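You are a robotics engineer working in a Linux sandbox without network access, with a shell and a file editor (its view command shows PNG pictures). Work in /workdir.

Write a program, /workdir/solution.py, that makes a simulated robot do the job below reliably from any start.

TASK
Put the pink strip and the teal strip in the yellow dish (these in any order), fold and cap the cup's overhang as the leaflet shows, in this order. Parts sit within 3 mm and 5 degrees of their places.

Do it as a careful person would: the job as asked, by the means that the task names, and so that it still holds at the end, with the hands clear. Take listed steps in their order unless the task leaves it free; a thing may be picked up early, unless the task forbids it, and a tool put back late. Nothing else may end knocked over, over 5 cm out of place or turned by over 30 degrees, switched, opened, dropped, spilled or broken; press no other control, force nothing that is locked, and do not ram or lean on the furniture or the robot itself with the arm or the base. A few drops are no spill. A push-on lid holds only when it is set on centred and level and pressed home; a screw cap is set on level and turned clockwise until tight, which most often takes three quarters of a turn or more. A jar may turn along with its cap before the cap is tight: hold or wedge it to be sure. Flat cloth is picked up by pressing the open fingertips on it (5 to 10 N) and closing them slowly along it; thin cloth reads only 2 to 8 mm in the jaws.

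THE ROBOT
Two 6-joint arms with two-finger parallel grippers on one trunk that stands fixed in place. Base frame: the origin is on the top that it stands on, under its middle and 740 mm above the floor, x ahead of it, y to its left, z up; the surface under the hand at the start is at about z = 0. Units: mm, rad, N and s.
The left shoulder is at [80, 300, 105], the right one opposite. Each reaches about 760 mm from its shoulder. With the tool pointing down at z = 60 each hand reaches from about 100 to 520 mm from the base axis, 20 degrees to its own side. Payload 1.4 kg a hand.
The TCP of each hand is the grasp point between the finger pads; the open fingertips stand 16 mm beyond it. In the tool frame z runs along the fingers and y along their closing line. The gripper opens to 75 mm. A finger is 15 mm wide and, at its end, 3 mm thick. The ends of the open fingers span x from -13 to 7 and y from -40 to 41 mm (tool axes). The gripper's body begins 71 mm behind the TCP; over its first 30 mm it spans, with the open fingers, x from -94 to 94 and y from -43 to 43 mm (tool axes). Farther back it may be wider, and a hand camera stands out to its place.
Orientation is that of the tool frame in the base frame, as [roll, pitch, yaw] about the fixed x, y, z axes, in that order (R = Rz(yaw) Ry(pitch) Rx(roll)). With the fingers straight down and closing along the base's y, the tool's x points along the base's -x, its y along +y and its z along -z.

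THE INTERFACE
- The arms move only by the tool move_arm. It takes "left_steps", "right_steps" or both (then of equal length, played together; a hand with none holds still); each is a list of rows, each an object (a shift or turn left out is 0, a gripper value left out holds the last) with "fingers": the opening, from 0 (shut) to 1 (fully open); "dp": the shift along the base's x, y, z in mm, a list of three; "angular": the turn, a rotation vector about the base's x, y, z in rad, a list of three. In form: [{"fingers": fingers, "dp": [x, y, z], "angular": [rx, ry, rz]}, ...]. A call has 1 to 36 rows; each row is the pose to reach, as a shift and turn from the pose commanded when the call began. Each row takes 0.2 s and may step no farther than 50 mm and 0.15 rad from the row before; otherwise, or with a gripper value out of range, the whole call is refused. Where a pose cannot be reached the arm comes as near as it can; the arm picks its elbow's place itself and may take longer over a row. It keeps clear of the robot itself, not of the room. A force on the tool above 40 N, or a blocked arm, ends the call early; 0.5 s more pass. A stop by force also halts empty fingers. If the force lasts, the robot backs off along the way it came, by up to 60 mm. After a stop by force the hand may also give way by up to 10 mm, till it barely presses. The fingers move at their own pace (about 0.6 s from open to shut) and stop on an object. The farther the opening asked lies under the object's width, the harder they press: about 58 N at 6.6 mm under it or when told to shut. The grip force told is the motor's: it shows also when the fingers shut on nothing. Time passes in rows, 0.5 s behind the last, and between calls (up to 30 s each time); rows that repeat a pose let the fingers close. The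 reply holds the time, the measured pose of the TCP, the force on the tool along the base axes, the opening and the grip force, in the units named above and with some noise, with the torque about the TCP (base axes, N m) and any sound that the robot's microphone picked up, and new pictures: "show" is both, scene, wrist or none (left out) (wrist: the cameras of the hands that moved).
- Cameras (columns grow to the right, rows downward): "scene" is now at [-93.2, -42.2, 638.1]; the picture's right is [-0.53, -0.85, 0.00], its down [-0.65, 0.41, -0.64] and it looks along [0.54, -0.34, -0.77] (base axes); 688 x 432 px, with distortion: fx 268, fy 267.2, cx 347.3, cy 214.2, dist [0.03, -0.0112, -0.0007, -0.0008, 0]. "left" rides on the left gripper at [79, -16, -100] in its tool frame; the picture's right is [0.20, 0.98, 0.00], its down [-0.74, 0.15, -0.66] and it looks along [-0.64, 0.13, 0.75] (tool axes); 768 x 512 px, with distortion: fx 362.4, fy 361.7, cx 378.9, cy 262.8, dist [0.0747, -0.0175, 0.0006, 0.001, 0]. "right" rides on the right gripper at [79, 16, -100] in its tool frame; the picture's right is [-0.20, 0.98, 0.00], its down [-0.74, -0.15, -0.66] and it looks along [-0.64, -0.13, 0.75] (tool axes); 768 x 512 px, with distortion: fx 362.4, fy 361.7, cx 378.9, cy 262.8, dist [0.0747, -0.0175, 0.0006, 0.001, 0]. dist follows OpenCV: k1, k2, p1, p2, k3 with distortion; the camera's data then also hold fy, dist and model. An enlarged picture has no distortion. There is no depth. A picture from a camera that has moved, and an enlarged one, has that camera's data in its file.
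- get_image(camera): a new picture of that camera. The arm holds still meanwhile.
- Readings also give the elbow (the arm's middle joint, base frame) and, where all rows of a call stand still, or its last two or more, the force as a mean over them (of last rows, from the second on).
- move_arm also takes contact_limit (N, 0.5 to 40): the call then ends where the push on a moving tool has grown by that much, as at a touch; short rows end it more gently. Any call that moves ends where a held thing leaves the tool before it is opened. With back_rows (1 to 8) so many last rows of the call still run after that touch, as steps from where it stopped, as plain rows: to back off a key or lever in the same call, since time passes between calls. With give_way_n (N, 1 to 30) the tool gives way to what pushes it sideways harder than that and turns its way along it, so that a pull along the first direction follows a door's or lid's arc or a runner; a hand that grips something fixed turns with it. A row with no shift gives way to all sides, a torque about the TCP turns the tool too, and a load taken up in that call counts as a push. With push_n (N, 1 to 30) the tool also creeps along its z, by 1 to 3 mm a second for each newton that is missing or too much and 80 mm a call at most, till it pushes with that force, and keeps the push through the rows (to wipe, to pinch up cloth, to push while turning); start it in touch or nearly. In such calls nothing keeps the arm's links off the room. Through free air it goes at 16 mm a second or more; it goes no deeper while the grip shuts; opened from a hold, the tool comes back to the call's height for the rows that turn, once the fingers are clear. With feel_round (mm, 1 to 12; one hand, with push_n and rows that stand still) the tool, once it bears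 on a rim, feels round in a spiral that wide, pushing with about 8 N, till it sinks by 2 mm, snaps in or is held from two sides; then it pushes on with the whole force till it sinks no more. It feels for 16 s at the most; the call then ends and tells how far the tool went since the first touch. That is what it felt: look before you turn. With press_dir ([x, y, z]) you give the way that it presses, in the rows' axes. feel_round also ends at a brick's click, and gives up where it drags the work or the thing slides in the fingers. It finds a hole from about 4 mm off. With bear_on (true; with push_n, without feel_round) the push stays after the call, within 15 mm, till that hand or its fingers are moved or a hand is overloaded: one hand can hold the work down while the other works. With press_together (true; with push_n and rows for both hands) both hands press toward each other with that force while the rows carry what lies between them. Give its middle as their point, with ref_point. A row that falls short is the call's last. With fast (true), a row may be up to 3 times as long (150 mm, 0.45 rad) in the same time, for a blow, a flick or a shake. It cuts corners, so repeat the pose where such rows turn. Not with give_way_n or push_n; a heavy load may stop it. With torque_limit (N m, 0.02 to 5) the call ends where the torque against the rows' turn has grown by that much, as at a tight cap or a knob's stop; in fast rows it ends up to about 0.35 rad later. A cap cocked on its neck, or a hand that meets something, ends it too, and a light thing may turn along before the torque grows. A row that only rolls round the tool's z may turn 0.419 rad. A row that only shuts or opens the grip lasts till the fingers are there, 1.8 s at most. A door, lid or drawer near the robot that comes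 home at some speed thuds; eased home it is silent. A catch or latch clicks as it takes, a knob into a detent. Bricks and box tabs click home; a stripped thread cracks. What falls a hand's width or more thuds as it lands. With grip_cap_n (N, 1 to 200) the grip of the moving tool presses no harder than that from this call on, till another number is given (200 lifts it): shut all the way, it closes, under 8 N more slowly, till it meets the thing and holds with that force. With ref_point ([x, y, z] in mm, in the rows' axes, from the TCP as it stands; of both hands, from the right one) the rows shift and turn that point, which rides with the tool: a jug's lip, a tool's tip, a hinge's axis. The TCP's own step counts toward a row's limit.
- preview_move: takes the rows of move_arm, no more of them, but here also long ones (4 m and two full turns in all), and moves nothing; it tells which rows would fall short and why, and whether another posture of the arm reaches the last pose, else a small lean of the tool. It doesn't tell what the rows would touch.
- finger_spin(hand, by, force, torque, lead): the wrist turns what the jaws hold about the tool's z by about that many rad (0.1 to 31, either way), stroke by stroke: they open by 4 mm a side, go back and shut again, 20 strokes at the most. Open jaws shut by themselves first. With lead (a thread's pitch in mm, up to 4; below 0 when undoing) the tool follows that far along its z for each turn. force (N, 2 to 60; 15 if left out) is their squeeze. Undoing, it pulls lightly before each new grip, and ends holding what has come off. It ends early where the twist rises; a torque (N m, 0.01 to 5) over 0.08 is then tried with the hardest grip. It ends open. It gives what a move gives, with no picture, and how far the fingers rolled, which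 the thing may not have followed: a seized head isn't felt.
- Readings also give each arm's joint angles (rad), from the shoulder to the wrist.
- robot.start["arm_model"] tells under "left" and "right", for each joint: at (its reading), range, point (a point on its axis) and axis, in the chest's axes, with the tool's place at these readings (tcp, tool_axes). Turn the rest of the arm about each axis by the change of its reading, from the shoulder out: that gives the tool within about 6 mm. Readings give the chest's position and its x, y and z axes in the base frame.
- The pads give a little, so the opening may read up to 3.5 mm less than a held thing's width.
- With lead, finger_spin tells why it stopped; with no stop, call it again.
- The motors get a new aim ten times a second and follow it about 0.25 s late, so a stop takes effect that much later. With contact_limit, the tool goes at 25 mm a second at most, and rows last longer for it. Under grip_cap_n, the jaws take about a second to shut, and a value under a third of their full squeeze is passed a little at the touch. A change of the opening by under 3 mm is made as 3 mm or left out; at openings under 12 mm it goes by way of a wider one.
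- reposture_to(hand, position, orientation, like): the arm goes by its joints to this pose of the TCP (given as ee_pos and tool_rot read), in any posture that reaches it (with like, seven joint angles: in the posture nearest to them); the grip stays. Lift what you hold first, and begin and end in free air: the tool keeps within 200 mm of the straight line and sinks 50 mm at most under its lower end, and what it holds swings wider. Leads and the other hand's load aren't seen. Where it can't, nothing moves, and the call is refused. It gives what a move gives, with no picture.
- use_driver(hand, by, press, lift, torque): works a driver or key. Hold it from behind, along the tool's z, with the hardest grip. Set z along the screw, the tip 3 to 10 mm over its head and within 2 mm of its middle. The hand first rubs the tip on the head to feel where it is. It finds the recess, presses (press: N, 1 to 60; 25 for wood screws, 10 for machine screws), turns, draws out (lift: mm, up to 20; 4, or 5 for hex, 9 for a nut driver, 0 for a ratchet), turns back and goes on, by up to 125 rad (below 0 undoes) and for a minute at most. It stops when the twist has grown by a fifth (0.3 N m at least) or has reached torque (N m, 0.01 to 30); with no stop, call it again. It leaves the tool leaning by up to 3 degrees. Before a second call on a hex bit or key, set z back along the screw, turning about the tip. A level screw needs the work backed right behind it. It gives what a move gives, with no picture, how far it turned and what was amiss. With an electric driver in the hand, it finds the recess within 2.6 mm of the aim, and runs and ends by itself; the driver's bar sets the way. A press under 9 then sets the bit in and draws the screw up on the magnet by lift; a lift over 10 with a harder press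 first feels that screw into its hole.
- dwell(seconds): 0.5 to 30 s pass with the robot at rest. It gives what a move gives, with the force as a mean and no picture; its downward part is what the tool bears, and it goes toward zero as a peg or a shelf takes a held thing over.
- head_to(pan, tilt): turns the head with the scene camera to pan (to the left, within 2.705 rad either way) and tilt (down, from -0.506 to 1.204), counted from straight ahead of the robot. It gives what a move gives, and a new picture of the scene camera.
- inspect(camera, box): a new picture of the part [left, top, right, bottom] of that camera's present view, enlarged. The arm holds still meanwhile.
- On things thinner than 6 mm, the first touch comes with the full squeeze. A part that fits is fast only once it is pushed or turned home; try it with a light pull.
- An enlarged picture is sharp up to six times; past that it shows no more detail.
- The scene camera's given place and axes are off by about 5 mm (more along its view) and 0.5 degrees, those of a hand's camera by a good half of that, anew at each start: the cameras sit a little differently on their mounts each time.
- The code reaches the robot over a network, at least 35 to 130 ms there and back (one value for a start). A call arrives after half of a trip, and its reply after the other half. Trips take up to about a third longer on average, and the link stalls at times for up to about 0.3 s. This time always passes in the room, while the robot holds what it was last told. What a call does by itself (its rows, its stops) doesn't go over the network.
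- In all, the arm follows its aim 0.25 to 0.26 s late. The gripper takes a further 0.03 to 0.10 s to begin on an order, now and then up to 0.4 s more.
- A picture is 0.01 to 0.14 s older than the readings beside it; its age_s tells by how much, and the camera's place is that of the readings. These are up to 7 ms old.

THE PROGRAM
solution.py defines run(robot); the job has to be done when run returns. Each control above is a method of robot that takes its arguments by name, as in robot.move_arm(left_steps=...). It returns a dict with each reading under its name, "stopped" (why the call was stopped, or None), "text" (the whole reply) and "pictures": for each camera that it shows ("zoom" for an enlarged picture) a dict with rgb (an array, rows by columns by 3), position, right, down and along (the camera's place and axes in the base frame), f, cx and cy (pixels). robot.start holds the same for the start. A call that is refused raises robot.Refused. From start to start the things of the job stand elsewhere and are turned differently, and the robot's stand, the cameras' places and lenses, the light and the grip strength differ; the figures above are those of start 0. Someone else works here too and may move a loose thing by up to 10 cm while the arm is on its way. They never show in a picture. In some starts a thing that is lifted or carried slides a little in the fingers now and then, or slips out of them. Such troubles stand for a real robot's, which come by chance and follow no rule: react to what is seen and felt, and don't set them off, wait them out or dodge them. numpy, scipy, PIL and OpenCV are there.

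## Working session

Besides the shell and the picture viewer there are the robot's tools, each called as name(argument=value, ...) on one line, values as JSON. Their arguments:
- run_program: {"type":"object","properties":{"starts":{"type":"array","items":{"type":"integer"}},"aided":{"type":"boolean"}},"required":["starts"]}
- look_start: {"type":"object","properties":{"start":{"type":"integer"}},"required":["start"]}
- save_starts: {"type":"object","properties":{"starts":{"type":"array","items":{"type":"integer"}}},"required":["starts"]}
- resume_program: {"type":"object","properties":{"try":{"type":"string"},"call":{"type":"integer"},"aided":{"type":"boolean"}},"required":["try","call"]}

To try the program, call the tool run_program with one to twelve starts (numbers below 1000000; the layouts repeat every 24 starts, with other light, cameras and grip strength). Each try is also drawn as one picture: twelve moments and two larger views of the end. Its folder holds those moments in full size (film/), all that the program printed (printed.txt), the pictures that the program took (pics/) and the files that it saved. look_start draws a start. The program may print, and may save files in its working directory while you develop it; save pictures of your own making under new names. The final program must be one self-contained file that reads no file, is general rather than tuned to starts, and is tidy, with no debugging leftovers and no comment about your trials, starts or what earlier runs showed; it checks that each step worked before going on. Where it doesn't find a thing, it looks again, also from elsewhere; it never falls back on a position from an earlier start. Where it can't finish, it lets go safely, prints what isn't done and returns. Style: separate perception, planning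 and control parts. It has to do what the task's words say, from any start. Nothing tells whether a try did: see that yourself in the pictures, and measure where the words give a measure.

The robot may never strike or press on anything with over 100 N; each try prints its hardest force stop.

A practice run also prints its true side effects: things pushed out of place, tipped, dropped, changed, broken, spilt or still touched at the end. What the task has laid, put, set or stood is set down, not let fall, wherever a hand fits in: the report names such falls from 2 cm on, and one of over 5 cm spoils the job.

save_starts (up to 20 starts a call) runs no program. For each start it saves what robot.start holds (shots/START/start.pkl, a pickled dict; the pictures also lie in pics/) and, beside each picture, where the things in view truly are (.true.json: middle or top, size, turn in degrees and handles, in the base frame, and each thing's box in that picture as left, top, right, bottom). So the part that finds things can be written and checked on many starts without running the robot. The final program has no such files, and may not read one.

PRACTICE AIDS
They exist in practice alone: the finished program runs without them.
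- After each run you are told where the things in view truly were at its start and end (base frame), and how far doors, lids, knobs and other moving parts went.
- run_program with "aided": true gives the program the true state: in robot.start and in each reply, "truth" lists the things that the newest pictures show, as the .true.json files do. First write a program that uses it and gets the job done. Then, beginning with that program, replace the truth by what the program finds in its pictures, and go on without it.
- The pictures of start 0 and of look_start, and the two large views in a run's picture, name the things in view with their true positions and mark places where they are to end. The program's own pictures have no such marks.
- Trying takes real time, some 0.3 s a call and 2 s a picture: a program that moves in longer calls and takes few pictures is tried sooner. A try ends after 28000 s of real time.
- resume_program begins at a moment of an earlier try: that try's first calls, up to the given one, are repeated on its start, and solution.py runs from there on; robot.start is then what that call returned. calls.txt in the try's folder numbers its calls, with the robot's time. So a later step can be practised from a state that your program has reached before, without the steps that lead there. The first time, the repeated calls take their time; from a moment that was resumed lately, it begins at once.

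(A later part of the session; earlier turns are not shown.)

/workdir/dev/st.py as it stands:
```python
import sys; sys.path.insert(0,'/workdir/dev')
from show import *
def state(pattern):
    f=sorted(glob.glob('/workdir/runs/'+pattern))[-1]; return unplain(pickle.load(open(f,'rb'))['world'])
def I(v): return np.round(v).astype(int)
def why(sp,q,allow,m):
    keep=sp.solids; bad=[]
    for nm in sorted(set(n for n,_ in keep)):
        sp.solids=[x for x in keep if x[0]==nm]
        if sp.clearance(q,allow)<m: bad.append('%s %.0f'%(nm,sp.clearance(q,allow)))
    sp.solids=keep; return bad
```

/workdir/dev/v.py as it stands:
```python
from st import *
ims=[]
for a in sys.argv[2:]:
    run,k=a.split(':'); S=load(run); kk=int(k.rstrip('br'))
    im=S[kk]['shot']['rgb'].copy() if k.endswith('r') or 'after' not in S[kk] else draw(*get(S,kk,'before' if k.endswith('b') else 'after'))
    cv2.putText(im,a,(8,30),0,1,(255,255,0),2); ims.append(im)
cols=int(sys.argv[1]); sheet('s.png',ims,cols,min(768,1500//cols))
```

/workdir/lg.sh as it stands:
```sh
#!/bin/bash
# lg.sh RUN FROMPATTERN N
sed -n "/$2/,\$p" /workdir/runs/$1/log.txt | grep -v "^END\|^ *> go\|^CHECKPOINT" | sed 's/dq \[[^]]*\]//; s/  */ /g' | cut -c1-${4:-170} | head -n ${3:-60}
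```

run_program(starts=[49,50,51,53,54,58,59,60,62,63], aided=true)

```text
start 49: the program ran to its end; ended at 314 s after 133 calls; force stops 0; side effects: none; picture: runs/027_start49/film.png
truly, at the start (base frame, mm): pink strip middle [212.0, -198.0, 84.0], turned -10.0 degrees; dish top [656.0, -134.0, 12.0], turned 23.0 degrees; teal strip middle [222.0, -167.0, 82.0], turned -176.0 degrees; purple cup peg middle [455.0, -161.0, 91.0], turned -88.0 degrees; slim cup middle [210.0, -185.0, 50.0], turned -93.0 degrees; gold foot cap middle [709.0, -284.0, 14.0], turned 63.0 degrees; fifth vinyl tab middle [298.0, -199.0, 73.0], turned to -4.0 degrees (shut 90.0, open 0.0); fourth vinyl tab middle [299.0, -180.0, 73.0], turned to -4.0 degrees (shut 90.0, open 0.0); eighth vinyl tab middle [298.0, -199.0, 27.0], turned to -4.0 degrees (shut 90.0, open 0.0); leaflet middle [504.0, 175.0, 133.0], turned 8.0 degrees; first vinyl tab middle [299.0, -180.0, 27.0], turned to -4.0 degrees (shut 90.0, open 0.0); wooden cup rest middle [216.0, -185.0, 23.0], turned -3.0 degrees; yellow dish middle [656.0, -134.0, 23.0], turned 23.0 degrees; small pine board middle [685.0, -170.0, 4.0], turned 7.0 degrees
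truly, at the end (base frame, mm): pink strip middle [668.0, -139.0, 15.0], turned -17.0 degrees; dish top [656.0, -134.0, 12.0], turned 23.0 degrees; teal strip middle [647.0, -141.0, 26.0], turned 53.0 degrees; purple cup peg middle [455.0, -161.0, 91.0], turned -88.0 degrees; slim cup middle [455.0, -161.0, 113.0], turned -71.0 degrees; gold foot cap middle [455.0, -161.0, 195.0], turned 81.0 degrees; leaflet middle [504.0, 175.0, 133.0], turned 8.0 degrees; yellow dish middle [656.0, -134.0, 23.0], turned 23.0 degrees; small pine board middle [685.0, -170.0, 4.0], turned 7.0 degrees; wooden cup rest middle [216.0, -186.0, 23.0], turned -3.0 degrees
truly, parts that move: fifth vinyl tab turns from 90 (shut) to 0 (open) degrees: -4 at the start, -4 to 90 on the way, 90 at the end; fourth vinyl tab turns from 90 (shut) to 0 (open) degrees: -4 at the start, -4 to 90 on the way, 90 at the end; eighth vinyl tab turns from 90 (shut) to 0 (open) degrees: -4 at the start, -4 to 90 on the way, 90 at the end; first vinyl tab turns from 90 (shut) to 0 (open) degrees: -4 at the start, -4 to 90 on the way, 90 at the end; third vinyl tab turns from 90 (shut) to 0 (open) degrees: -4 at the start, -4 to 90 on the way, 90 at the end; sixth vinyl tab turns from 90 (shut) to 0 (open) degrees: -4 at the start, -4 to 90 on the way, 90 at the end; seventh vinyl tab turns from 90 (shut) to 0 (open) degrees: -4 at the start, -4 to 90 on the way, 90 at the end; second vinyl tab turns from 90 (shut) to 0 (open) degrees: -4 at the start, -4 to 90 on the way, 90 at the end
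done

start 50: the program ran to its end; ended at 301 s after 132 calls; force stops 0; side effects: none; picture: runs/027_start50/film.png
truly, at the start (base frame, mm): pink strip middle [249.0, -175.0, 84.0], turned -3.0 degrees; dish top [677.0, -150.0, 12.0], turned -6.0 degrees; teal strip middle [255.0, -143.0, 82.0], turned -170.0 degrees; purple cup peg middle [456.0, -167.0, 91.0], turned -72.0 degrees; slim cup middle [246.0, -162.0, 50.0], turned -86.0 degrees; gold foot cap middle [592.0, -289.0, 14.0], turned -179.0 degrees; leaflet middle [410.0, 157.0, 133.0], turned 15.0 degrees; fifth vinyl tab middle [334.0, -166.0, 73.0], turned to -4.0 degrees (shut 90.0, open 0.0); fourth vinyl tab middle [333.0, -147.0, 73.0], turned to -4.0 degrees (shut 90.0, open 0.0); wooden cup rest middle [251.0, -161.0, 23.0], turned 4.0 degrees; small pine board middle [672.0, -195.0, 4.0], turned -6.0 degrees; yellow dish middle [677.0, -150.0, 23.0], turned -6.0 degrees
truly, at the end (base frame, mm): pink strip middle [685.0, -130.0, 15.0], turned -7.0 degrees; dish top [677.0, -150.0, 12.0], turned -6.0 degrees; teal strip middle [662.0, -152.0, 25.0], turned 33.0 degrees; purple cup peg middle [456.0, -167.0, 91.0], turned -72.0 degrees; slim cup middle [457.0, -167.0, 113.0], turned -71.0 degrees; gold foot cap middle [457.0, -167.0, 195.0], turned -162.0 degrees; leaflet middle [410.0, 157.0, 133.0], turned 15.0 degrees; wooden cup rest middle [251.0, -161.0, 23.0], turned 4.0 degrees; yellow dish middle [677.0, -150.0, 23.0], turned -6.0 degrees; small pine board middle [672.0, -195.0, 4.0], turned -6.0 degrees
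truly, parts that move: fifth vinyl tab turns from 90 (shut) to 0 (open) degrees: -4 at the start, -4 to 90 on the way, 90 at the end; fourth vinyl tab turns from 90 (shut) to 0 (open) degrees: -4 at the start, -4 to 90 on the way, 89.6 at the end; sixth vinyl tab turns from 90 (shut) to 0 (open) degrees: -4 at the start, -4 to 90 on the way, 90 at the end; third vinyl tab turns from 90 (shut) to 0 (open) degrees: -4 at the start, -4 to 90 on the way, 90 at the end; seventh vinyl tab turns from 90 (shut) to 0 (open) degrees: -4 at the start, -4 to 90 on the way, 90 at the end; second vinyl tab turns from 90 (shut) to 0 (open) degrees: -4 at the start, -4 to 90 on the way, 90 at the end; eighth vinyl tab turns from 90 (shut) to 0 (open) degrees: -4 at the start, -4 to 90 on the way, 90 at the end; first vinyl tab turns from 90 (shut) to 0 (open) degrees: -4 at the start, -4 to 90 on the way, 90 at the end
done

start 51: the program ran to its end; ended at 257 s after 119 calls; force stops 0; side effects: none; picture: runs/027_start51/film.png
truly, at the start (base frame, mm): pink strip middle [226.0, -212.0, 84.0], turned -3.0 degrees; teal strip middle [232.0, -180.0, 82.0], turned -169.0 degrees; purple cup peg middle [471.0, -140.0, 91.0], turned 114.0 degrees; slim cup middle [223.0, -199.0, 50.0], turned -86.0 degrees; gold foot cap middle [749.0, -289.0, 14.0], turned -146.0 degrees; sixth vinyl tab middle [312.0, -216.0, 60.0], turned to -4.0 degrees (shut 90.0, open 0.0); fifth vinyl tab middle [311.0, -203.0, 73.0], turned to -4.0 degrees (shut 90.0, open 0.0); seventh vinyl tab middle [312.0, -216.0, 41.0], turned to -4.0 degrees (shut 90.0, open 0.0); leaflet middle [391.0, 144.0, 133.0], turned 14.0 degrees; wooden cup rest middle [228.0, -199.0, 23.0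], turned 4.0 degrees; small pine board middle [731.0, -189.0, 4.0], turned -23.0 degrees; yellow dish middle [749.0, -147.0, 23.0], turned -23.0 degrees
truly, at the end (base frame, mm): pink strip middle [739.0, -170.0, 15.0], turned -47.0 degrees; teal strip middle [720.0, -142.0, 27.0], turned 118.0 degrees; purple cup peg middle [471.0, -140.0, 91.0], turned 114.0 degrees; slim cup middle [472.0, -140.0, 113.0], turned -66.0 degrees; gold foot cap middle [749.0, -289.0, 14.0], turned -146.0 degrees; small pine board middle [731.0, -189.0, 4.0], turned -23.0 degrees; yellow dish middle [749.0, -147.0, 23.0], turned -23.0 degrees; leaflet middle [391.0, 144.0, 133.0], turned 14.0 degrees
truly, parts that move: sixth vinyl tab turns from 90 (shut) to 0 (open) degrees: -4 at the start, -4 to 90 on the way, 90 at the end; fifth vinyl tab turns from 90 (shut) to 0 (open) degrees: -4 at the start, -4 to 90 on the way, 90 at the end; seventh vinyl tab turns from 90 (shut) to 0 (open) degrees: -4 at the start, -4 to 90 on the way, 90 at the end; fourth vinyl tab turns from 90 (shut) to 0 (open) degrees: -4 at the start, -4 to 90 on the way, 90 at the end; third vinyl tab turns from 90 (shut) to 0 (open) degrees: -4 at the start, -4 to 90 on the way, 90 at the end; eighth vinyl tab turns from 90 (shut) to 0 (open) degrees: -4 at the start, -4 to 90 on the way, 90 at the end; second vinyl tab turns from 90 (shut) to 0 (open) degrees: -4 at the start, -4 to 90 on the way, 90 at the end; first vinyl tab turns from 90 (shut) to 0 (open) degrees: -4 at the start, -4 to 90 on the way, 90 at the end
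Not done: the cap could not be put in its place

start 53: the program ran to its end; ended at 277 s after 128 calls; force stops 0; side effects: none; picture: runs/027_start53/film.png
truly, at the start (base frame, mm): pink strip middle [298.0, -219.0, 84.0], turned -16.0 degrees; dish top [741.0, -153.0, 12.0], turned -26.0 degrees; teal strip middle [311.0, -190.0, 82.0], turned 178.0 degrees; purple cup peg middle [492.0, -62.0, 91.0], turned -92.0 degrees; slim cup middle [298.0, -206.0, 50.0], turned -99.0 degrees; gold foot cap middle [615.0, -261.0, 14.0], turned 116.0 degrees; fifth vinyl tab middle [383.0, -229.0, 73.0], turned to -4.0 degrees (shut 90.0, open 0.0); sixth vinyl tab middle [381.0, -243.0, 60.0], turned to -4.0 degrees (shut 90.0, open 0.0); fourth vinyl tab middle [386.0, -210.0, 73.0], turned to -4.0 degrees (shut 90.0, open 0.0); seventh vinyl tab middle [381.0, -243.0, 41.0], turned to -4.0 degrees (shut 90.0, open 0.0); third vinyl tab middle [388.0, -197.0, 60.0], turned to -4.0 degrees (shut 90.0, open 0.0); wooden cup rest middle [303.0, -207.0, 23.0], turned -9.0 degrees; leaflet middle [442.0, 121.0, 133.0], turned 0.0 degrees; small pine board middle [721.0, -195.0, 4.0], turned -26.0 degrees; yellow dish middle [741.0, -153.0, 23.0], turned -26.0 degrees
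truly, at the end (base frame, mm): pink strip middle [731.0, -178.0, 15.0], turned -48.0 degrees; dish top [741.0, -153.0, 12.0], turned -26.0 degrees; teal strip middle [725.0, -143.0, 26.0], turned 112.0 degrees; purple cup peg middle [492.0, -62.0, 91.0], turned -92.0 degrees; slim cup middle [492.0, -61.0, 113.0], turned -62.0 degrees; gold foot cap middle [492.0, -61.0, 195.0], turned 141.0 degrees; leaflet middle [442.0, 121.0, 133.0], turned 0.0 degrees; wooden cup rest middle [303.0, -207.0, 23.0], turned -9.0 degrees; yellow dish middle [741.0, -153.0, 23.0], turned -26.0 degrees; small pine board middle [721.0, -195.0, 4.0], turned -26.0 degrees
truly, parts that move: fifth vinyl tab turns from 90 (shut) to 0 (open) degrees: -4 at the start, -4 to 90 on the way, 90 at the end; sixth vinyl tab turns from 90 (shut) to 0 (open) degrees: -4 at the start, -4 to 90 on the way, 90 at the end; fourth vinyl tab turns from 90 (shut) to 0 (open) degrees: -4 at the start, -4 to 90 on the way, 89.6 at the end; seventh vinyl tab turns from 90 (shut) to 0 (open) degrees: -4 at the start, -4 to 90 on the way, 90 at the end; third vinyl tab turns from 90 (shut) to 0 (open) degrees: -4 at the start, -4 to 90 on the way, 90 at the end; eighth vinyl tab turns from 90 (shut) to 0 (open) degrees: -4 at the start, -4 to 90 on the way, 90 at the end; second vinyl tab turns from 90 (shut) to 0 (open) degrees: -4 at the start, -4 to 90 on the way, 90 at the end; first vinyl tab turns from 90 (shut) to 0 (open) degrees: -4 at the start, -4 to 90 on the way, 90 at the end
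done

start 54: the program ran to its end; ended at 196 s after 117 calls; force stops 0; side effects: pink strip was let fall 4 cm into its place; picture: runs/027_start54/film.png
truly, at the start (base frame, mm): pink strip middle [226.0, -161.0, 84.0], turned -17.0 degrees; dish top [700.0, -131.0, 12.0], turned 4.0 degrees; teal strip middle [239.0, -132.0, 82.0], turned 176.0 degrees; purple cup peg middle [490.0, -149.0, 91.0], turned -178.0 degrees; slim cup middle [226.0, -148.0, 50.0], turned -101.0 degrees; gold foot cap middle [640.0, -290.0, 14.0], turned -32.0 degrees; sixth vinyl tab middle [308.0, -187.0, 60.0], turned to -4.0 degrees (shut 90.0, open 0.0); fifth vinyl tab middle [310.0, -174.0, 73.0], turned to -4.0 degrees (shut 90.0, open 0.0); fourth vinyl tab middle [314.0, -155.0, 73.0], turned to -4.0 degrees (shut 90.0, open 0.0); eighth vinyl tab middle [310.0, -174.0, 27.0], turned to -4.0 degrees (shut 90.0, open 0.0); first vinyl tab middle [314.0, -155.0, 27.0], turned to -4.0 degrees (shut 90.0, open 0.0); wooden cup rest middle [231.0, -149.0, 23.0], turned -11.0 degrees; leaflet middle [537.0, 171.0, 133.0], turned -19.0 degrees; small pine board middle [703.0, -176.0, 4.0], turned 4.0 degrees; yellow dish middle [700.0, -131.0, 23.0], turned 4.0 degrees
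truly, at the end (base frame, mm): pink strip middle [179.0, -207.0, 7.0], turned -56.0 degrees; dish top [700.0, -131.0, 12.0], turned 4.0 degrees; teal strip middle [239.0, -132.0, 82.0], turned 176.0 degrees; purple cup peg middle [490.0, -149.0, 91.0], turned -178.0 degrees; slim cup middle [225.0, -148.0, 50.0], turned -101.0 degrees; gold foot cap middle [640.0, -290.0, 14.0], turned -32.0 degrees; wooden cup rest middle [231.0, -149.0, 23.0], turned -11.0 degrees; fifth vinyl tab middle [310.0, -174.0, 73.0], turned to -4.0 degrees (shut 90.0, open 0.0); fourth vinyl tab middle [313.0, -155.0, 73.0], turned to -4.0 degrees (shut 90.0, open 0.0); sixth vinyl tab middle [307.0, -187.0, 60.0], turned to -4.0 degrees (shut 90.0, open 0.0); seventh vinyl tab middle [307.0, -187.0, 41.0], turned to -4.0 degrees (shut 90.0, open 0.0); eighth vinyl tab middle [310.0, -174.0, 27.0], turned to -4.0 degrees (shut 90.0, open 0.0); first vinyl tab middle [313.0, -155.0, 27.0], turned to -4.0 degrees (shut 90.0, open 0.0); leaflet middle [537.0, 171.0, 133.0], turned -19.0 degrees
truly, parts that move: sixth vinyl tab turns from 90 (shut) to 0 (open) degrees: -4 at the start, -4 to -4 on the way, -4 at the end; fifth vinyl tab turns from 90 (shut) to 0 (open) degrees: -4 at the start, -4 to -4 on the way, -4 at the end; fourth vinyl tab turns from 90 (shut) to 0 (open) degrees: -4 at the start, -4 to -4 on the way, -4 at the end; eighth vinyl tab turns from 90 (shut) to 0 (open) degrees: -4 at the start, -4 to -4 on the way, -4 at the end; first vinyl tab turns from 90 (shut) to 0 (open) degrees: -4 at the start, -4 to -4 on the way, -4 at the end; third vinyl tab turns from 90 (shut) to 0 (open) degrees: -4 at the start, -4 to -4 on the way, -4 at the end; seventh vinyl tab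 turns from 90 (shut) to 0 (open) degrees: -4 at the start, -4 to -4 on the way, -4 at the end
Not done: the pink could not be put in its place

start 58: the program ran to its end; ended at 50 s after 27 calls; force stops 0; side effects: none; picture: runs/027_start58/film.png
truly, at the start (base frame, mm): pink strip middle [191.0, -161.0, 84.0], turned -15.0 degrees; dish top [655.0, -109.0, 12.0], turned 8.0 degrees; teal strip middle [203.0, -132.0, 82.0], turned 178.0 degrees; purple cup peg middle [428.0, -164.0, 91.0], turned -148.0 degrees; slim cup middle [190.0, -148.0, 50.0], turned -98.0 degrees; gold foot cap middle [616.0, -254.0, 14.0], turned 37.0 degrees; leaflet middle [391.0, 138.0, 133.0], turned 8.0 degrees; fifth vinyl tab middle [276.0, -170.0, 73.0], turned to -4.0 degrees (shut 90.0, open 0.0); fourth vinyl tab middle [279.0, -151.0, 73.0], turned to -4.0 degrees (shut 90.0, open 0.0); wooden cup rest middle [196.0, -149.0, 23.0], turned -8.0 degrees; small pine board middle [661.0, -155.0, 4.0], turned 8.0 degrees; yellow dish middle [655.0, -109.0, 23.0], turned 8.0 degrees
truly, at the end (base frame, mm): pink strip middle [191.0, -161.0, 84.0], turned -15.0 degrees; dish top [655.0, -109.0, 12.0], turned 8.0 degrees; teal strip middle [203.0, -132.0, 82.0], turned 178.0 degrees; purple cup peg middle [428.0, -164.0, 91.0], turned -148.0 degrees; slim cup middle [190.0, -148.0, 50.0], turned -98.0 degrees; gold foot cap middle [616.0, -254.0, 14.0], turned 37.0 degrees; fifth vinyl tab middle [276.0, -170.0, 73.0], turned to -4.0 degrees (shut 90.0, open 0.0); sixth vinyl tab middle [274.0, -184.0, 60.0], turned to -4.0 degrees (shut 90.0, open 0.0); fourth vinyl tab middle [279.0, -151.0, 73.0], turned to -4.0 degrees (shut 90.0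, open 0.0); seventh vinyl tab middle [274.0, -184.0, 41.0], turned to -4.0 degrees (shut 90.0, open 0.0); wooden cup rest middle [196.0, -149.0, 23.0], turned -8.0 degrees; leaflet middle [391.0, 138.0, 133.0], turned 8.0 degrees
truly, parts that move: fifth vinyl tab turns from 90 (shut) to 0 (open) degrees: -4 at the start, -4 to -4 on the way, -4 at the end; fourth vinyl tab turns from 90 (shut) to 0 (open) degrees: -4 at the start, -4 to -4 on the way, -4 at the end; sixth vinyl tab turns from 90 (shut) to 0 (open) degrees: -4 at the start, -4 to -4 on the way, -4 at the end; third vinyl tab turns from 90 (shut) to 0 (open) degrees: -4 at the start, -4 to -4 on the way, -4 at the end; seventh vinyl tab turns from 90 (shut) to 0 (open) degrees: -4 at the start, -4 to -4 on the way, -4 at the end
Not done: the pink could not be put in its place

start 59: the program ran to its end; ended at 283 s after 132 calls; force stops 0; side effects: none; picture: runs/027_start59/film.png
truly, at the start (base frame, mm): pink strip middle [274.0, -215.0, 84.0], turned 4.0 degrees; dish top [786.0, -144.0, 12.0], turned -16.0 degrees; teal strip middle [276.0, -183.0, 82.0], turned -163.0 degrees; purple cup peg middle [528.0, -108.0, 91.0], turned 95.0 degrees; slim cup middle [269.0, -203.0, 50.0], turned -80.0 degrees; gold foot cap middle [761.0, -284.0, 14.0], turned -89.0 degrees; sixth vinyl tab middle [360.0, -210.0, 60.0], turned to -4.0 degrees (shut 90.0, open 0.0); fifth vinyl tab middle [357.0, -197.0, 73.0], turned to -4.0 degrees (shut 90.0, open 0.0); seventh vinyl tab middle [360.0, -210.0, 41.0], turned to -4.0 degrees (shut 90.0, open 0.0); fourth vinyl tab middle [354.0, -178.0, 73.0], turned to -4.0 degrees (shut 90.0, open 0.0); third vinyl tab middle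 [351.0, -164.0, 60.0], turned to -4.0 degrees (shut 90.0, open 0.0); wooden cup rest middle [275.0, -202.0, 23.0], turned 10.0 degrees; leaflet middle [516.0, 140.0, 133.0], turned -14.0 degrees; small pine board middle [773.0, -188.0, 4.0], turned -16.0 degrees; yellow dish middle [786.0, -144.0, 23.0], turned -16.0 degrees
truly, at the end (base frame, mm): pink strip middle [775.0, -149.0, 23.0], turned -44.0 degrees; dish top [786.0, -144.0, 12.0], turned -16.0 degrees; teal strip middle [752.0, -135.0, 23.0], turned 112.0 degrees; purple cup peg middle [528.0, -108.0, 91.0], turned 95.0 degrees; slim cup middle [528.0, -108.0, 113.0], turned -78.0 degrees; gold foot cap middle [528.0, -108.0, 196.0], turned -79.0 degrees; leaflet middle [516.0, 140.0, 133.0], turned -14.0 degrees; yellow dish middle [786.0, -144.0, 23.0], turned -16.0 degrees; small pine board middle [773.0, -188.0, 4.0], turned -16.0 degrees; wooden cup rest middle [275.0, -203.0, 23.0], turned 10.0 degrees
truly, parts that move: sixth vinyl tab turns from 90 (shut) to 0 (open) degrees: -4 at the start, -4 to 90 on the way, 90 at the end; fifth vinyl tab turns from 90 (shut) to 0 (open) degrees: -4 at the start, -4 to 90 on the way, 90 at the end; seventh vinyl tab turns from 90 (shut) to 0 (open) degrees: -4 at the start, -4 to 90 on the way, 90 at the end; fourth vinyl tab turns from 90 (shut) to 0 (open) degrees: -4 at the start, -4 to 90 on the way, 90 at the end; third vinyl tab turns from 90 (shut) to 0 (open) degrees: -4 at the start, -4 to 90 on the way, 90 at the end; eighth vinyl tab turns from 90 (shut) to 0 (open) degrees: -4 at the start, -4 to 90 on the way, 90 at the end; second vinyl tab turns from 90 (shut) to 0 (open) degrees: -4 at the start, -4 to 90 on the way, 90 at the end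; first vinyl tab turns from 90 (shut) to 0 (open) degrees: -4 at the start, -4 to 90 on the way, 90 at the end
done

start 60: the program ran to its end; ended at 254 s after 120 calls; force stops 0; side effects: none; picture: runs/027_start60/film.png
truly, at the start (base frame, mm): pink strip middle [266.0, -208.0, 84.0], turned -20.0 degrees; dish top [675.0, -120.0, 12.0], turned 12.0 degrees; teal strip middle [281.0, -179.0, 82.0], turned 174.0 degrees; purple cup peg middle [475.0, -161.0, 91.0], turned -93.0 degrees; slim cup middle [267.0, -195.0, 50.0], turned -103.0 degrees; gold foot cap middle [755.0, -275.0, 14.0], turned 90.0 degrees; fifth vinyl tab middle [350.0, -224.0, 73.0], turned to -4.0 degrees (shut 90.0, open 0.0); sixth vinyl tab middle [347.0, -237.0, 60.0], turned to -4.0 degrees (shut 90.0, open 0.0); fourth vinyl tab middle [354.0, -205.0, 73.0], turned to -4.0 degrees (shut 90.0, open 0.0); seventh vinyl tab middle [347.0, -237.0, 41.0], turned to -4.0 degrees (shut 90.0, open 0.0); third vinyl tab middle [357.0, -192.0, 60.0], turned to -4.0 degrees (shut 90.0, open 0.0); eighth vinyl tab middle [350.0, -224.0, 27.0], turned to -4.0 degrees (shut 90.0, open 0.0); second vinyl tab middle [357.0, -192.0, 41.0], turned to -4.0 degrees (shut 90.0, open 0.0); first vinyl tab middle [354.0, -205.0, 27.0], turned to -4.0 degrees (shut 90.0, open 0.0); wooden cup rest middle [272.0, -196.0, 23.0], turned -13.0 degrees; leaflet middle [585.0, 144.0, 133.0], turned -15.0 degrees
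truly, at the end (base frame, mm): pink strip middle [683.0, -154.0, 15.0], turned -7.0 degrees; dish top [675.0, -120.0, 12.0], turned 12.0 degrees; teal strip middle [659.0, -122.0, 27.0], turned 47.0 degrees; purple cup peg middle [475.0, -161.0, 91.0], turned -93.0 degrees; slim cup middle [474.0, -161.0, 113.0], turned -70.0 degrees; gold foot cap middle [755.0, -275.0, 14.0], turned 90.0 degrees; small pine board middle [684.0, -165.0, 4.0], turned 12.0 degrees; yellow dish middle [675.0, -120.0, 23.0], turned 12.0 degrees; leaflet middle [585.0, 144.0, 133.0], turned -15.0 degrees; wooden cup rest middle [272.0, -196.0, 23.0], turned -13.0 degrees
truly, parts that move: fifth vinyl tab turns from 90 (shut) to 0 (open) degrees: -4 at the start, -4 to 90 on the way, 90 at the end; sixth vinyl tab turns from 90 (shut) to 0 (open) degrees: -4 at the start, -4 to 90 on the way, 90 at the end; fourth vinyl tab turns from 90 (shut) to 0 (open) degrees: -4 at the start, -4 to 90 on the way, 90 at the end; seventh vinyl tab turns from 90 (shut) to 0 (open) degrees: -4 at the start, -4 to 90 on the way, 90 at the end; third vinyl tab turns from 90 (shut) to 0 (open) degrees: -4 at the start, -4 to 90 on the way, 90 at the end; eighth vinyl tab turns from 90 (shut) to 0 (open) degrees: -4 at the start, -4 to 90 on the way, 90 at the end; second vinyl tab turns from 90 (shut) to 0 (open) degrees: -4 at the start, -4 to 90 on the way, 90 at the end; first vinyl tab turns from 90 (shut) to 0 (open) degrees: -4 at the start, -4 to 90 on the way, 90 at the end
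Not done: the cap could not be put in its place

start 62: the program ran to its end; ended at 282 s after 132 calls; force stops 0; side effects: af cap is still touched; picture: runs/027_start62/film.png
truly, at the start (base frame, mm): pink strip middle [206.0, -190.0, 84.0], turned -19.0 degrees; dish top [750.0, -134.0, 12.0], turned -22.0 degrees; teal strip middle [220.0, -162.0, 82.0], turned 175.0 degrees; purple cup peg middle [470.0, -142.0, 91.0], turned -60.0 degrees; slim cup middle [206.0, -177.0, 50.0], turned -102.0 degrees; gold foot cap middle [650.0, -227.0, 14.0], turned -7.0 degrees; fifth vinyl tab middle [290.0, -205.0, 73.0], turned to -4.0 degrees (shut 90.0, open 0.0); fourth vinyl tab middle [294.0, -186.0, 73.0], turned to -4.0 degrees (shut 90.0, open 0.0); first vinyl tab middle [294.0, -186.0, 27.0], turned to -4.0 degrees (shut 90.0, open 0.0); leaflet middle [508.0, 162.0, 133.0], turned 8.0 degrees; wooden cup rest middle [211.0, -178.0, 23.0], turned -12.0 degrees; small pine board middle [733.0, -176.0, 4.0], turned -22.0 degrees; yellow dish middle [750.0, -134.0, 23.0], turned -22.0 degrees
truly, at the end (base frame, mm): pink strip middle [739.0, -151.0, 15.0], turned -52.0 degrees; dish top [750.0, -134.0, 12.0], turned -22.0 degrees; teal strip middle [723.0, -119.0, 27.0], turned 117.0 degrees; purple cup peg middle [470.0, -142.0, 91.0], turned -60.0 degrees; slim cup middle [471.0, -142.0, 113.0], turned -73.0 degrees; gold foot cap middle [468.0, -141.0, 220.0], turned 6.0 degrees; fourth vinyl tab middle [450.0, -140.0, 196.0], turned to 90.0 degrees (shut 90.0, open 0.0); fifth vinyl tab middle [455.0, -155.0, 196.0], turned to 90.0 degrees (shut 90.0, open 0.0); third vinyl tab middle [458.0, -126.0, 196.0], turned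 to 90.0 degrees (shut 90.0, open 0.0); sixth vinyl tab middle [468.0, -162.0, 196.0], turned to 90.0 degrees (shut 90.0, open 0.0); second vinyl tab middle [473.0, -122.0, 196.0], turned to 90.0 degrees (shut 90.0, open 0.0); seventh vinyl tab middle [483.0, -158.0, 196.0], turned to 90.0 degrees (shut 90.0, open 0.0); first vinyl tab middle [486.0, -129.0, 196.0], turned to 90.0 degrees (shut 90.0, open 0.0); eighth vinyl tab middle [491.0, -144.0, 196.0], turned to 90.0 degrees (shut 90.0, open 0.0); leaflet middle [508.0, 162.0, 133.0], turned 8.0 degrees; wooden cup rest middle [212.0, -178.0, 23.0], turned -12.0 degrees
truly, parts that move: fifth vinyl tab turns from 90 (shut) to 0 (open) degrees: -4 at the start, -4 to 90 on the way, 90 at the end; fourth vinyl tab turns from 90 (shut) to 0 (open) degrees: -4 at the start, -4 to 90 on the way, 90 at the end; first vinyl tab turns from 90 (shut) to 0 (open) degrees: -4 at the start, -4 to 90 on the way, 90 at the end; third vinyl tab turns from 90 (shut) to 0 (open) degrees: -4 at the start, -4 to 90 on the way, 90 at the end; sixth vinyl tab turns from 90 (shut) to 0 (open) degrees: -4 at the start, -4 to 90 on the way, 90 at the end; seventh vinyl tab turns from 90 (shut) to 0 (open) degrees: -4 at the start, -4 to 90 on the way, 90 at the end; eighth vinyl tab turns from 90 (shut) to 0 (open) degrees: -4 at the start, -4 to 90 on the way, 90 at the end; second vinyl tab turns from 90 (shut) to 0 (open) degrees: -4 at the start, -4 to 90 on the way, 90 at the end
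Not done: the cap could not be put in its place

start 63: the program ran to its end; ended at 365 s after 152 calls; force stops 0; side effects: none; picture: runs/027_start63/film.png
truly, at the start (base frame, mm): pink strip middle [250.0, -209.0, 84.0], turned -42.0 degrees; purple cup peg middle [481.0, -155.0, 91.0], turned -150.0 degrees; slim cup middle [256.0, -197.0, 50.0], turned -125.0 degrees; gold foot cap middle [633.0, -270.0, 13.0], turned 82.0 degrees; fifth vinyl tab middle [322.0, -256.0, 73.0], turned to -4.0 degrees (shut 90.0, open 0.0); sixth vinyl tab middle [314.0, -267.0, 60.0], turned to -4.0 degrees (shut 90.0, open 0.0); leaflet middle [428.0, 162.0, 133.0], turned 10.0 degrees; wooden cup rest middle [260.0, -200.0, 23.0], turned -35.0 degrees; small pine board middle [722.0, -160.0, 4.0], turned -10.0 degrees; yellow dish middle [730.0, -114.0, 23.0], turned -10.0 degrees
truly, at the end (base frame, mm): pink strip middle [729.0, -126.0, 15.0], turned -46.0 degrees; dish top [730.0, -114.0, 12.0], turned -10.0 degrees; teal strip middle [707.0, -107.0, 26.0], turned 123.0 degrees; purple cup peg middle [481.0, -155.0, 91.0], turned -150.0 degrees; slim cup middle [481.0, -155.0, 113.0], turned -71.0 degrees; gold foot cap middle [482.0, -155.0, 196.0], turned 80.0 degrees; leaflet middle [428.0, 162.0, 133.0], turned 10.0 degrees; wooden cup rest middle [260.0, -200.0, 23.0], turned -35.0 degrees; yellow dish middle [730.0, -114.0, 23.0], turned -10.0 degrees; small pine board middle [722.0, -160.0, 4.0], turned -10.0 degrees
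truly, parts that move: fifth vinyl tab turns from 90 (shut) to 0 (open) degrees: -4 at the start, -4 to 90 on the way, 90 at the end; sixth vinyl tab turns from 90 (shut) to 0 (open) degrees: -4 at the start, -4 to 90 on the way, 90 at the end; fourth vinyl tab turns from 90 (shut) to 0 (open) degrees: -4 at the start, -4 to 90 on the way, 90 at the end; third vinyl tab turns from 90 (shut) to 0 (open) degrees: -4 at the start, -4 to 90 on the way, 90 at the end; seventh vinyl tab turns from 90 (shut) to 0 (open) degrees: -4 at the start, -4 to 90 on the way, 90 at the end; eighth vinyl tab turns from 90 (shut) to 0 (open) degrees: -4 at the start, -4 to 90 on the way, 90 at the end; second vinyl tab turns from 90 (shut) to 0 (open) degrees: -4 at the start, -4 to 90 on the way, 90 at the end; first vinyl tab turns from 90 (shut) to 0 (open) degrees: -4 at the start, -4 to 90 on the way, 90 at the end
Not done: the cap could not be put in its place
```

```bash
cd /workdir; ./lg.sh 027_start54 "pick_strip" 48 210; echo ======; ./lg.sh 027_start58 "pick_strip" 12 200
```

```text
 > pick_strip pink
 > examine rest 270
 #12 t32 r36 p [ 229. -229.6 138.8] w 21.7/0 F [ 2. -0. -0.] off [ 0.4 -0.7 -0.1] 
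 #13 t33 r2 p [ 224.5 -229.7 137.3] w 21.7/0 F [2. 0. 1.] off [ 0.3 -0.1 -0.6] 
 pic 5 #14 rest(8.1,1.3)[6. 1.] MISSED {'pink', 'teal'}
 > take pink 22.0 200
 > reach pink 22.0
 #15 t39 r21 p [ 170.2 -131.9 143.4] w 21.7/0 F [1. 1. 1.] off [-0.1 -0.1 -0.3] 
 pic 6 #16 peg(10.4,1.1)[-17. 5.] rest(7.2,1.2)[ 4. -0.] cup(8.5,0.9)[1. 0. 1.] pink(7.4,1.1) teal(8.5,1.8) 
 #17 t41 r3 p [ 163.2 -130.6 139.4] w 21.7/0 F [-1. 0. 1.] off [ 0.7 0. -0.3] 
 pic 7 #18 peg(0.8,0.2)[-17. 5.] cup(0.9,0.1)[ 1. -0. 1.] pink(0.8,0.2) teal(0.8,0.3) MISSED {'rest'}
 #19 t45 r5 p [ 168.6 -129.5 120.3] w 21.7/0 F [1. 2. 2.] off [-0.3 -1.2 -0.1] 
 pic 8 #20 peg(0.4,0.3)[-18. 5.] rest(1.1,0.3)[ 4. -0.] cup(1.0,0.3)[1. 0. 1.] pink(1.4,0.4) MISSED {'teal'}
 #21 t47 r4 p [ 172.9 -126.8 106.9] w 21.7/0 F [0. 1. 2.] off [ 0.1 -0.4 0.3] 
 pic 9 #22 peg(2.0,0.2)[-18. 5.] rest(2.1,0.3)[ 3. -0.] cup(1.7,0.3)[1. 0. 1.] pink(1.9,0.4) MISSED {'teal'}
 #23 t50 r4 p [ 173.2 -126.7 105.9] w 0.0/40 F [0. 0. 1.] off [ 0.4 -0.3 -0.7] 
 #24 t52 r4 p [ 173.4 -126.8 105.9] w 22.0/0 F [-0. 1. 1.] off [ 0.6 -0.4 -0.7] 
 > back_off 35
 #25 t53 r4 p [ 162.5 -130.8 138.1] w 22.0/0 F [ 1. -0. -1.] off [ 0.1 0.4 -0.9] 
 < take False
 < pick_strip False
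 > pick_strip pink
 > examine rest 270
 #26 t58 r16 p [ 219.9 -203.7 153.6] w 22.0/0 F [-2. -0. -2.] off [ 0.3 0.5 -0. ] 
 pic 10 #27 peg(3.5,0.6)[-17. 5.] rest(2.8,0.5)[4. 0.] cup(2.9,0.5)[2. 1. 1.] MISSED {'pink', 'teal'}
 > take pink 22.0 200
 > reach pink 22.0
 #28 t62 r12 p [ 160.9 -132.3 137.9] w 22.0/0 F [0. 2. 2.] off [-0.4 0.2 -0.5] 
 pic 11 #29 peg(4.6,0.4)[-18. 5.] rest(3.7,0.5)[4. 0.] cup(3.4,0.4)[2. 1. 1.] teal(3.5,0.4) MISSED {'pink'}
 #30 t64 r2 p [ 161.3 -130.3 139.9] w 22.0/0 F [-0. -1. -1.] off [-0.4 0.3 -0.3] 
 pic 12 #31 peg(1.1,0.1)[-18. 5.] rest(1.0,0.1)[4. 0.] cup(1.0,0.1)[1. 1. 1.] teal(0.9,0.3) MISSED {'pink'}
 #32 t66 r5 p [ 167.5 -128. 120.7] w 22.0/0 F [0. 0. 1.] off [-0.3 -0.3 -0. ] 
 pic 13 #33 peg(0.7,0.2)[-18. 5.] rest(0.7,0.2)[4. 0.] cup(0.6,0.2)[1. 1. 1.] MISSED {'pink', 'teal'}
 #34 t68 r4 p [ 171.2 -126.5 107.7] w 22.0/0 F [1. 0. 1.] off [-0.9 0.2 0.2] 
 #35 t69 r2 p [ 172.4 -127.1 107.3] w 22.0/0 F [-1. 1. 1.] off [-0.3 0.1 0. ] 
 pic 14 #36 peg(0.6,0.1)[-18. 5.] rest(0.6,0.1)[4. 0.] cup(0.6,0.1)[1. 1. 1.] MISSED {'pink', 'teal'}
 #37 t72 r4 p [ 172.4 -127.1 107.3] w 0.0/40 F [-0. 1. -0.] off [-0.3 0.1 0. ] 
 #38 t73 r4 p [ 172.4 -127.1 107.3] w 22.0/0 F [ 0. 1. -0.] off [-0.3 0.1 0. ] 
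 > back_off 35
 #39 t75 r4 p [ 161.3 -132.3 139.6] w 22.0/0 F [-0. 2. 0.] off [-0.5 -0.4 -0.8] 
 < take False
 < pick_strip False
 > pick_strip pink
 > examine rest 270
 #40 t79 r15 p [ 219.6 -203.7 153.6] w 22.0/0 F [-1. -0. -1.] off [-0.7 0.4 -0.3] 
 pic 15 #41 peg(2.9,0.4)[-18. 5.] rest(2.3,0.3)[4. 0.] cup(2.2,0.3)[1. 1. 0.] MISSED {'pink', 'teal'}
 > take pink 22.0 200
 > reach pink 22.0
======
 > pick_strip pink
 > examine rest 270
 #12 t31 r33 p [ 171.3 -215.1 147.2] w 21.6/0 F [1. 1. 1.] off [ 1. 0.3 -0.2] 
 pic 5 #13 peg(1.5,0.6)[-1. -0.] rest(2.5,0.5)[-1. 0.] cup(2.1,0.6)[-1. 0. -0.] pink(1.5,0.8) MISSED {'teal'}
 > take pink 22.0 200
 < take False
 < pick_strip False
 > pick_strip pink
 > examine rest 270
 #14 t34 r8 p [ 163.4 -208.8 150.9] w 21.6/0 F [-0. 0. -0.] off [-0.5 -0. -0.3] 
 pic 6 #15 peg(1.6,0.4)[-0. -1.] rest(2.1,0.4)[-1. 0.] cup(1.9,0.3)[-1. 0. -0.] pink(1.8,0.3) MISSED {'teal'}
 > take pink 22.0 200
```

```bash
cd /workdir && ./lg.sh 027_start62 "pick_cap" 50 210; echo ======; ./lg.sh 027_start63 "put_cap" 50 200
```

```text
 > pick_cap cap
 > examine cap 240
 #104 t244 r27 p [ 594.9 -239.7 120.3] w 0.0/41 F [-4. 1. -1.] off [1.3 1.8 0.3] 
 pic 40 #105 cap(2.4,0.2)[-3. -2. 0.] 
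 > take cap 72.0 25
 > reach cap 72.0
 #106 t249 r21 p [ 616.8 -229.1 57.5] w 71.8/0 F [-4. -1. -0.] off [ 1.4 1.3 -0.1] 
 pic 41 #107 dish(2.2,0.7)[-4. 1.] cap(1.3,0.7)[-3. -2. 0.] 
 #108 t251 r2 p [ 616.5 -229.8 56.3] w 71.8/0 F [-4. -0. 0.] off [1.6 0.9 0.5] 
 pic 42 #109 dish(2.5,0.3)[-4. 0.] cap(2.0,0.3)[-3. -2. 0.] 
 #110 t253 r5 p [ 630.9 -229.6 40.1] w 71.8/0 F [-2. -0. 0.] off [0.5 1. 0.4] 
 pic 43 #111 dish(1.0,0.2)[-4. 0.] cap(1.3,0.3)[-3. -2. 1.] 
 #112 t255 r4 p [ 643.1 -228.9 26.9] w 71.8/0 F [-4. 0. 0.] off [ 0.3 1. -0.1] 
 pic 44 #113 dish(0.8,0.2)[-4. 0.] cap(1.2,0.2)[-3. -3. 1.] 
 #114 t258 r4 p [ 644.2 -228.8 27.8] w 58.3/21 F [2. 1. 0.] off [1.4 1.1 0.8] 
 #115 t260 r7 p [ 649.2 -228.2 66.1] w 58.3/22 F [6. 0. 1.] off [ 1.8 1. -0.6] 
 pic 45 #116 dish(2.5,0.8)[-4. -0.] cap(0.4,0.2)[-3. 0. 2.] 
 > put_cap cap
 #117 t266 r24 p [ 463.8 -145. 232.4] w 58.3/22 F [ 0. -0. -1.] off [ 2.4 0.5 -0.4] 
 pic 46 #118 dish(1.2,0.1) cap(0.0,0.0)[-4. -3. 2.] MISSED {'cup'}
 < put_cap False
 > put_cap cap
 #119 t269 r4 p [ 463.1 -143. 232.4] w 58.3/21 F [3. 0. 1.] off [ 2.4 0.6 -0.7] 
 pic 47 #120 cap(0.0,0.0)[-3. -3. 1.] MISSED {'cup'}
 < put_cap False
 > put_cap cap
 #121 t271 r4 p [ 462.9 -142.9 232.9] w 58.3/21 F [-1. -2. -2.] off [ 2.4 0.5 -0.5] 
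 pic 48 #122 cap(0.0,0.0)[-4. -3. 1.] MISSED {'cup'}
 < put_cap False
 > put_cap cap
 #123 t273 r4 p [ 462.8 -142.9 233. ] w 58.3/21 F [-1. -1. -1.] off [ 2.3 0.4 -0.5] 
 pic 49 #124 cap(0.0,0.0)[-4. -3. 1.] MISSED {'cup'}
 < put_cap False
 > put_cap cap
 #125 t275 r4 p [ 462.3 -142.6 233. ] w 58.3/22 F [5. 2. 2.] off [ 1.9 0.7 -0.5] 
 pic 50 #126 cap(0.0,0.0)[-3. -3. 1.] MISSED {'cup'}
 < put_cap False
 > put_cap cap
 #127 t277 r4 p [ 461.8 -142.2 232.9] w 58.3/21 F [2. 0. 0.] off [ 1.4 1. -0.7] 
 pic 51 #128 cap(0.0,0.0)[-4. -3. 1.] MISSED {'cup'}
 < put_cap False
 > put_cap cap
 #129 t279 r4 p [ 461.8 -142.2 233.2] w 58.3/22 F [-0. -1. -2.] off [ 1.4 0.9 -0.5] 
 pic 52 #130 cap(0.0,0.0)[-4. -3. 1.] MISSED {'cup'}
 < put_cap False
 > put_cap cap
 #131 t282 r4 p [ 461.8 -142.2 233.3] w 58.3/22 F [ 0. -1. -1.] off [ 1.4 0.9 -0.4] 
 pic 53 #132 cap(0.0,0.0)[-4. -4. 1.] MISSED {'cup'}
 < put_cap False
GIVEUP the cap could not be put in its place
======
 > put_cap cap
 #117 t275 r23 p [ 471.9 -154.5 240.8] w 58.2/22 F [-4. -2. -5.] off [0.7 1.5 0.4] 
 pic 47 #118 cap(0.1,0.1)[-8. 0. 1.] cup(1.8,0.3)[-9. 1. -0.] 
 #119 t278 r5 p [ 471.9 -154.8 227.1] w 58.2/22 F [2. 0. 2.] off [-0.4 -0.8 -0.7] 
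 pic 48 #120 cap(0.1,0.0)[-8. 0. 1.] cup(0.4,0.2)[-9. 1. -0.] 
 #121 t281 r8 p [ 473.3 -153.2 215.6] w 58.2/22 F [2. 0. 3.] off [0.7 0.5 1.8] 
 #122 t283 r4 p [ 472.5 -153.5 214. ] w 74.9/0 F [2. 1. 1.] off [-0.1 0.2 0.2] | heard: snap
 > back_off 50
 #123 t284 r6 p [ 439.8 -165.6 248.7] w 74.9/0 F [5. 2. 2.] off [1.3 0.4 0.4] 
 > press_cap
 #124 t288 r13 p [ 477.6 -151.3 248.6] w 12.8/0 F [-5. -1. -4.] off [-0. 0.8 -0.3] 
 pic 49 #125 cap(2.1,0.4)[-8. 1. 0.] cup(1.3,0.2)[-9. 1. -0.] 
 #126 t290 r7 p [ 478.9 -154. 225.6] w 0.0/0 F [3. 1. 4.] off [-0.8 -0.9 0.5] 
 #127 t296 r24 p [ 479.5 -153.2 225.3] w 0.0/0 F [-5. -2. -4.] off [-0.2 -0.5 -0.1] 
 #128 t297 r4 p [ 480.2 -153.1 250.8] w 0.0/0 F [-7. -1. -5.] off [ 0.7 -0.4 0.5] 
 #129 t299 r4 p [ 480.2 -153.1 251.3] w 0.0/0 F [-1. -0. -0.] off [ 0.7 -0.6 0.8] 
 pic 50 #130 cap(0.6,0.1)[-8. 1. 0.] cup(0.7,0.1)[-9. 1. -0.] 
 #131 t302 r8 p [ 478.8 -152.8 225.4] w 0.0/0 F [3. 1. 5.] off [-0.5 -0.3 0.4] 
 #132 t308 r28 p [ 479.2 -153.1 225.4] w 0.0/0 F [-5. -2. -4.] off [-0.2 -0.9 0.1] 
 #133 t309 r4 p [ 479.4 -151.6 250.5] w 0.0/0 F [-3. -2. -4.] off [0.2 0.7 0.3] 
 #134 t311 r4 p [ 479.6 -152.3 250.7] w 0.0/0 F [-3. -1. -3.] off [ 0.3 -0.1 0.4] 
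 pic 51 #135 cap(0.9,0.2)[-8. 1. 0.] cup(1.0,0.1)[-8. 1. -0.] 
 #136 t313 r8 p [ 478.7 -152.1 225.6] w 0.0/0 F [4. 2. 5.] off [-0.1 -0.4 0.6] 
 #137 t321 r36 p [ 479. -151.8 225.6] w 0.0/0 F [3. 0. 3.] off [-0.1 -0. 0.4] 
 #138 t323 r4 p [ 478. -151.9 250.4] w 0.0/0 F [-4. -1. -3.] off [-1. -0. 0.3] 
 < press_cap False
 < put_cap False
 > pick_cap cap
 > examine cap 240
 #139 t328 r25 p [ 422.3 -147.8 308.1] w 0.0/0 F [-3. -1. -5.] off [0.5 0.3 0.8] 
 pic 52 #140 cap(1.0,0.3)[-8. 1. 0.] dish(1.3,0.3)[-10. 3.] rest(1.7,0.3)[-10. -0.] 
 > take cap 72.0 25
 < take False
 < pick_cap False
 > pick_cap cap
 > examine cap 240
 #141 t333 r4 p [ 420.9 -147.7 306.4] w 0.0/0 F [3. 1. 3.] off [-0.8 -0.1 -1.2] 
 pic 53 #142 cap(1.1,0.2)[-8. 1. 0.] dish(1.9,0.2)[-10. 3.] rest(0.8,0.2)[-10. -1.] 
 > take cap 72.0 25
 < take False
 < pick_cap False
 > pick_cap cap
 > examine cap 240
 #143 t339 r4 p [ 422.6 -147.7 308.7] w 0.0/0 F [-2. -1. -3.] off [0.2 0.8 0.3] 
 pic 54 #144 cap(0.5,0.1)[-8. 1. 0.] dish(0.8,0.1)[-10. 3.] rest(0.7,0.1)[-10. -1.] 
 > take cap 72.0 25
 < take False
 < pick_cap False
 > pick_cap cap
 > examine cap 240
```

```bash
cd /workdir && export PYTHONPATH=$PYTHONPATH:dev; python3 dev/v.py 3 027_start54:5 027_start54:7 027_start54:8 027_start54:9 027_start54:10 027_start54:11 027_start62:39 027_start62:46 027_start62:53
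```

```text
(no output)
```

View /workdir/view/s.png

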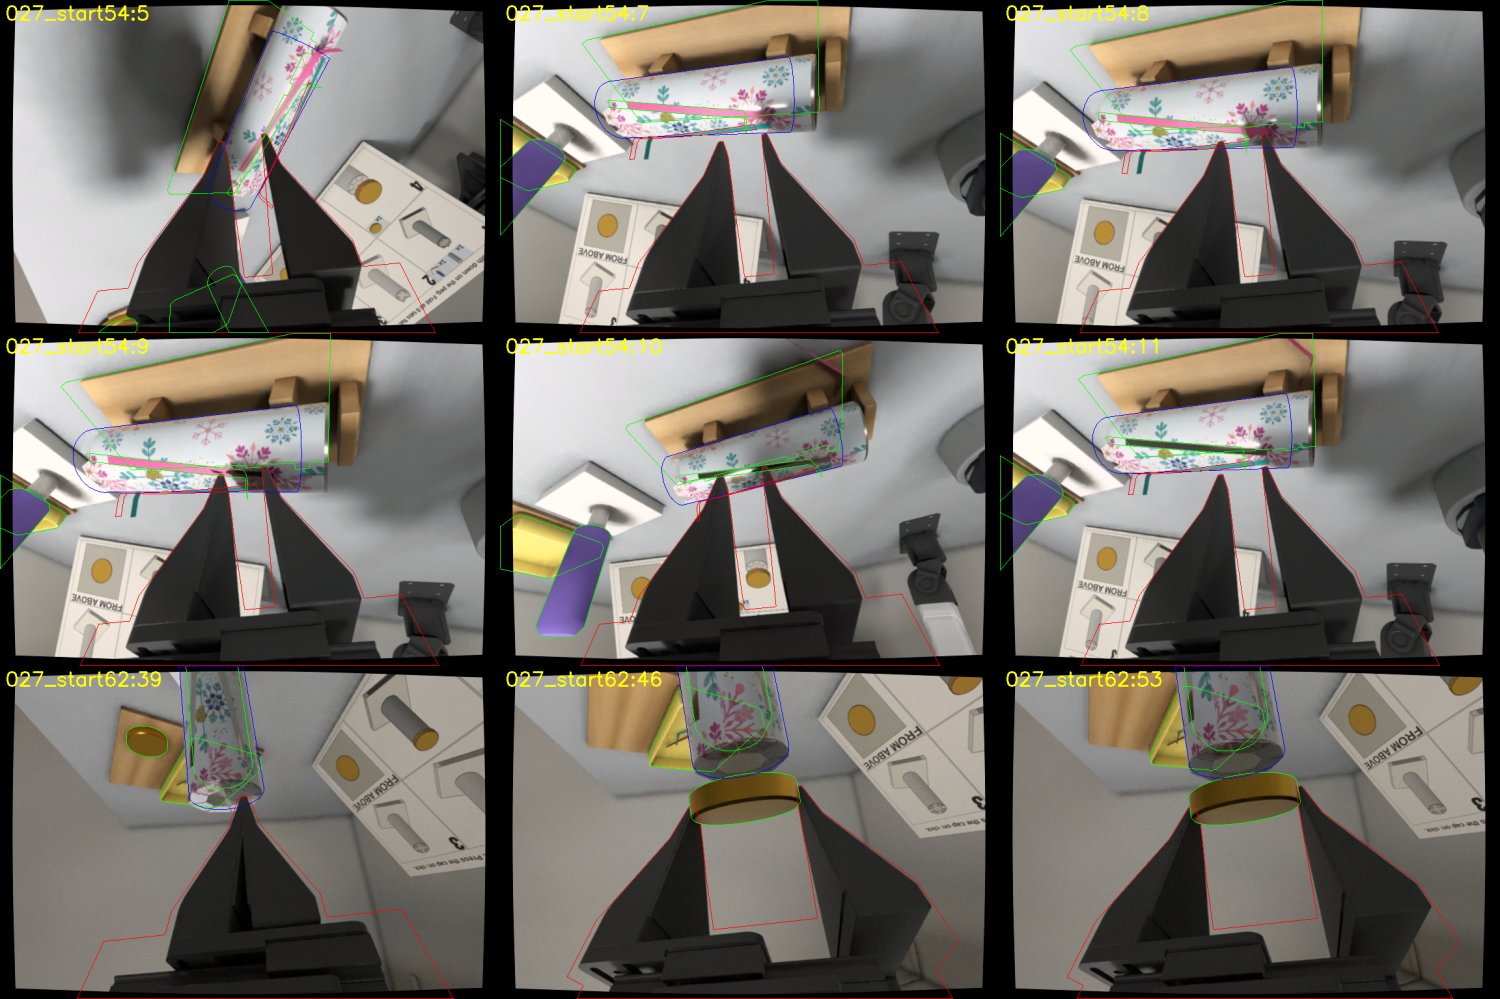

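```bash
cd /workdir && export PYTHONPATH=$PYTHONPATH:dev; grep "pic [0-6] " runs/027_start54/log.txt; python3 dev/v.py 3 027_start54:0 027_start54:1 027_start54:2 027_start54:3 027_start54:4 027_start54:5b
```

```text
    pic 0 #0 cap(new)[-0. 13.  0.] 
    pic 1 #4 cap(18.9,1.6)[-13.  13.   0.] peg(new)[-16.   8.] dish(new)[-16.  16.] 
    pic 2 #7 peg(9.1,2.0)[-9.  5.] dish(10.3,0.9)[-8.  6.] rest(new)[8. 3.] pink(new) teal(new) 
    pic 3 #9 cap(21.9,1.3)[-9. -4. -1.] peg(17.4,1.4)[-8. -0.] dish(24.2,2.3) rest(10.5,2.2)[11.  2.] cup(9.3,2.1)[11.  2.  0.] pink(7.3,1.9) teal(11.0,2.3) 
    pic 4 #11 cap(13.0,1.2)[-13.   2.  -1.] peg(11.7,1.1)[-13.   3.] dish(14.5,1.2)[-12.   2.] 
    pic 5 #14 rest(8.1,1.3)[6. 1.] MISSED {'pink', 'teal'}
    pic 6 #16 peg(10.4,1.1)[-17.   5.] rest(7.2,1.2)[ 4. -0.] cup(8.5,0.9)[1. 0. 1.] pink(7.4,1.1) teal(8.5,1.8) 
```

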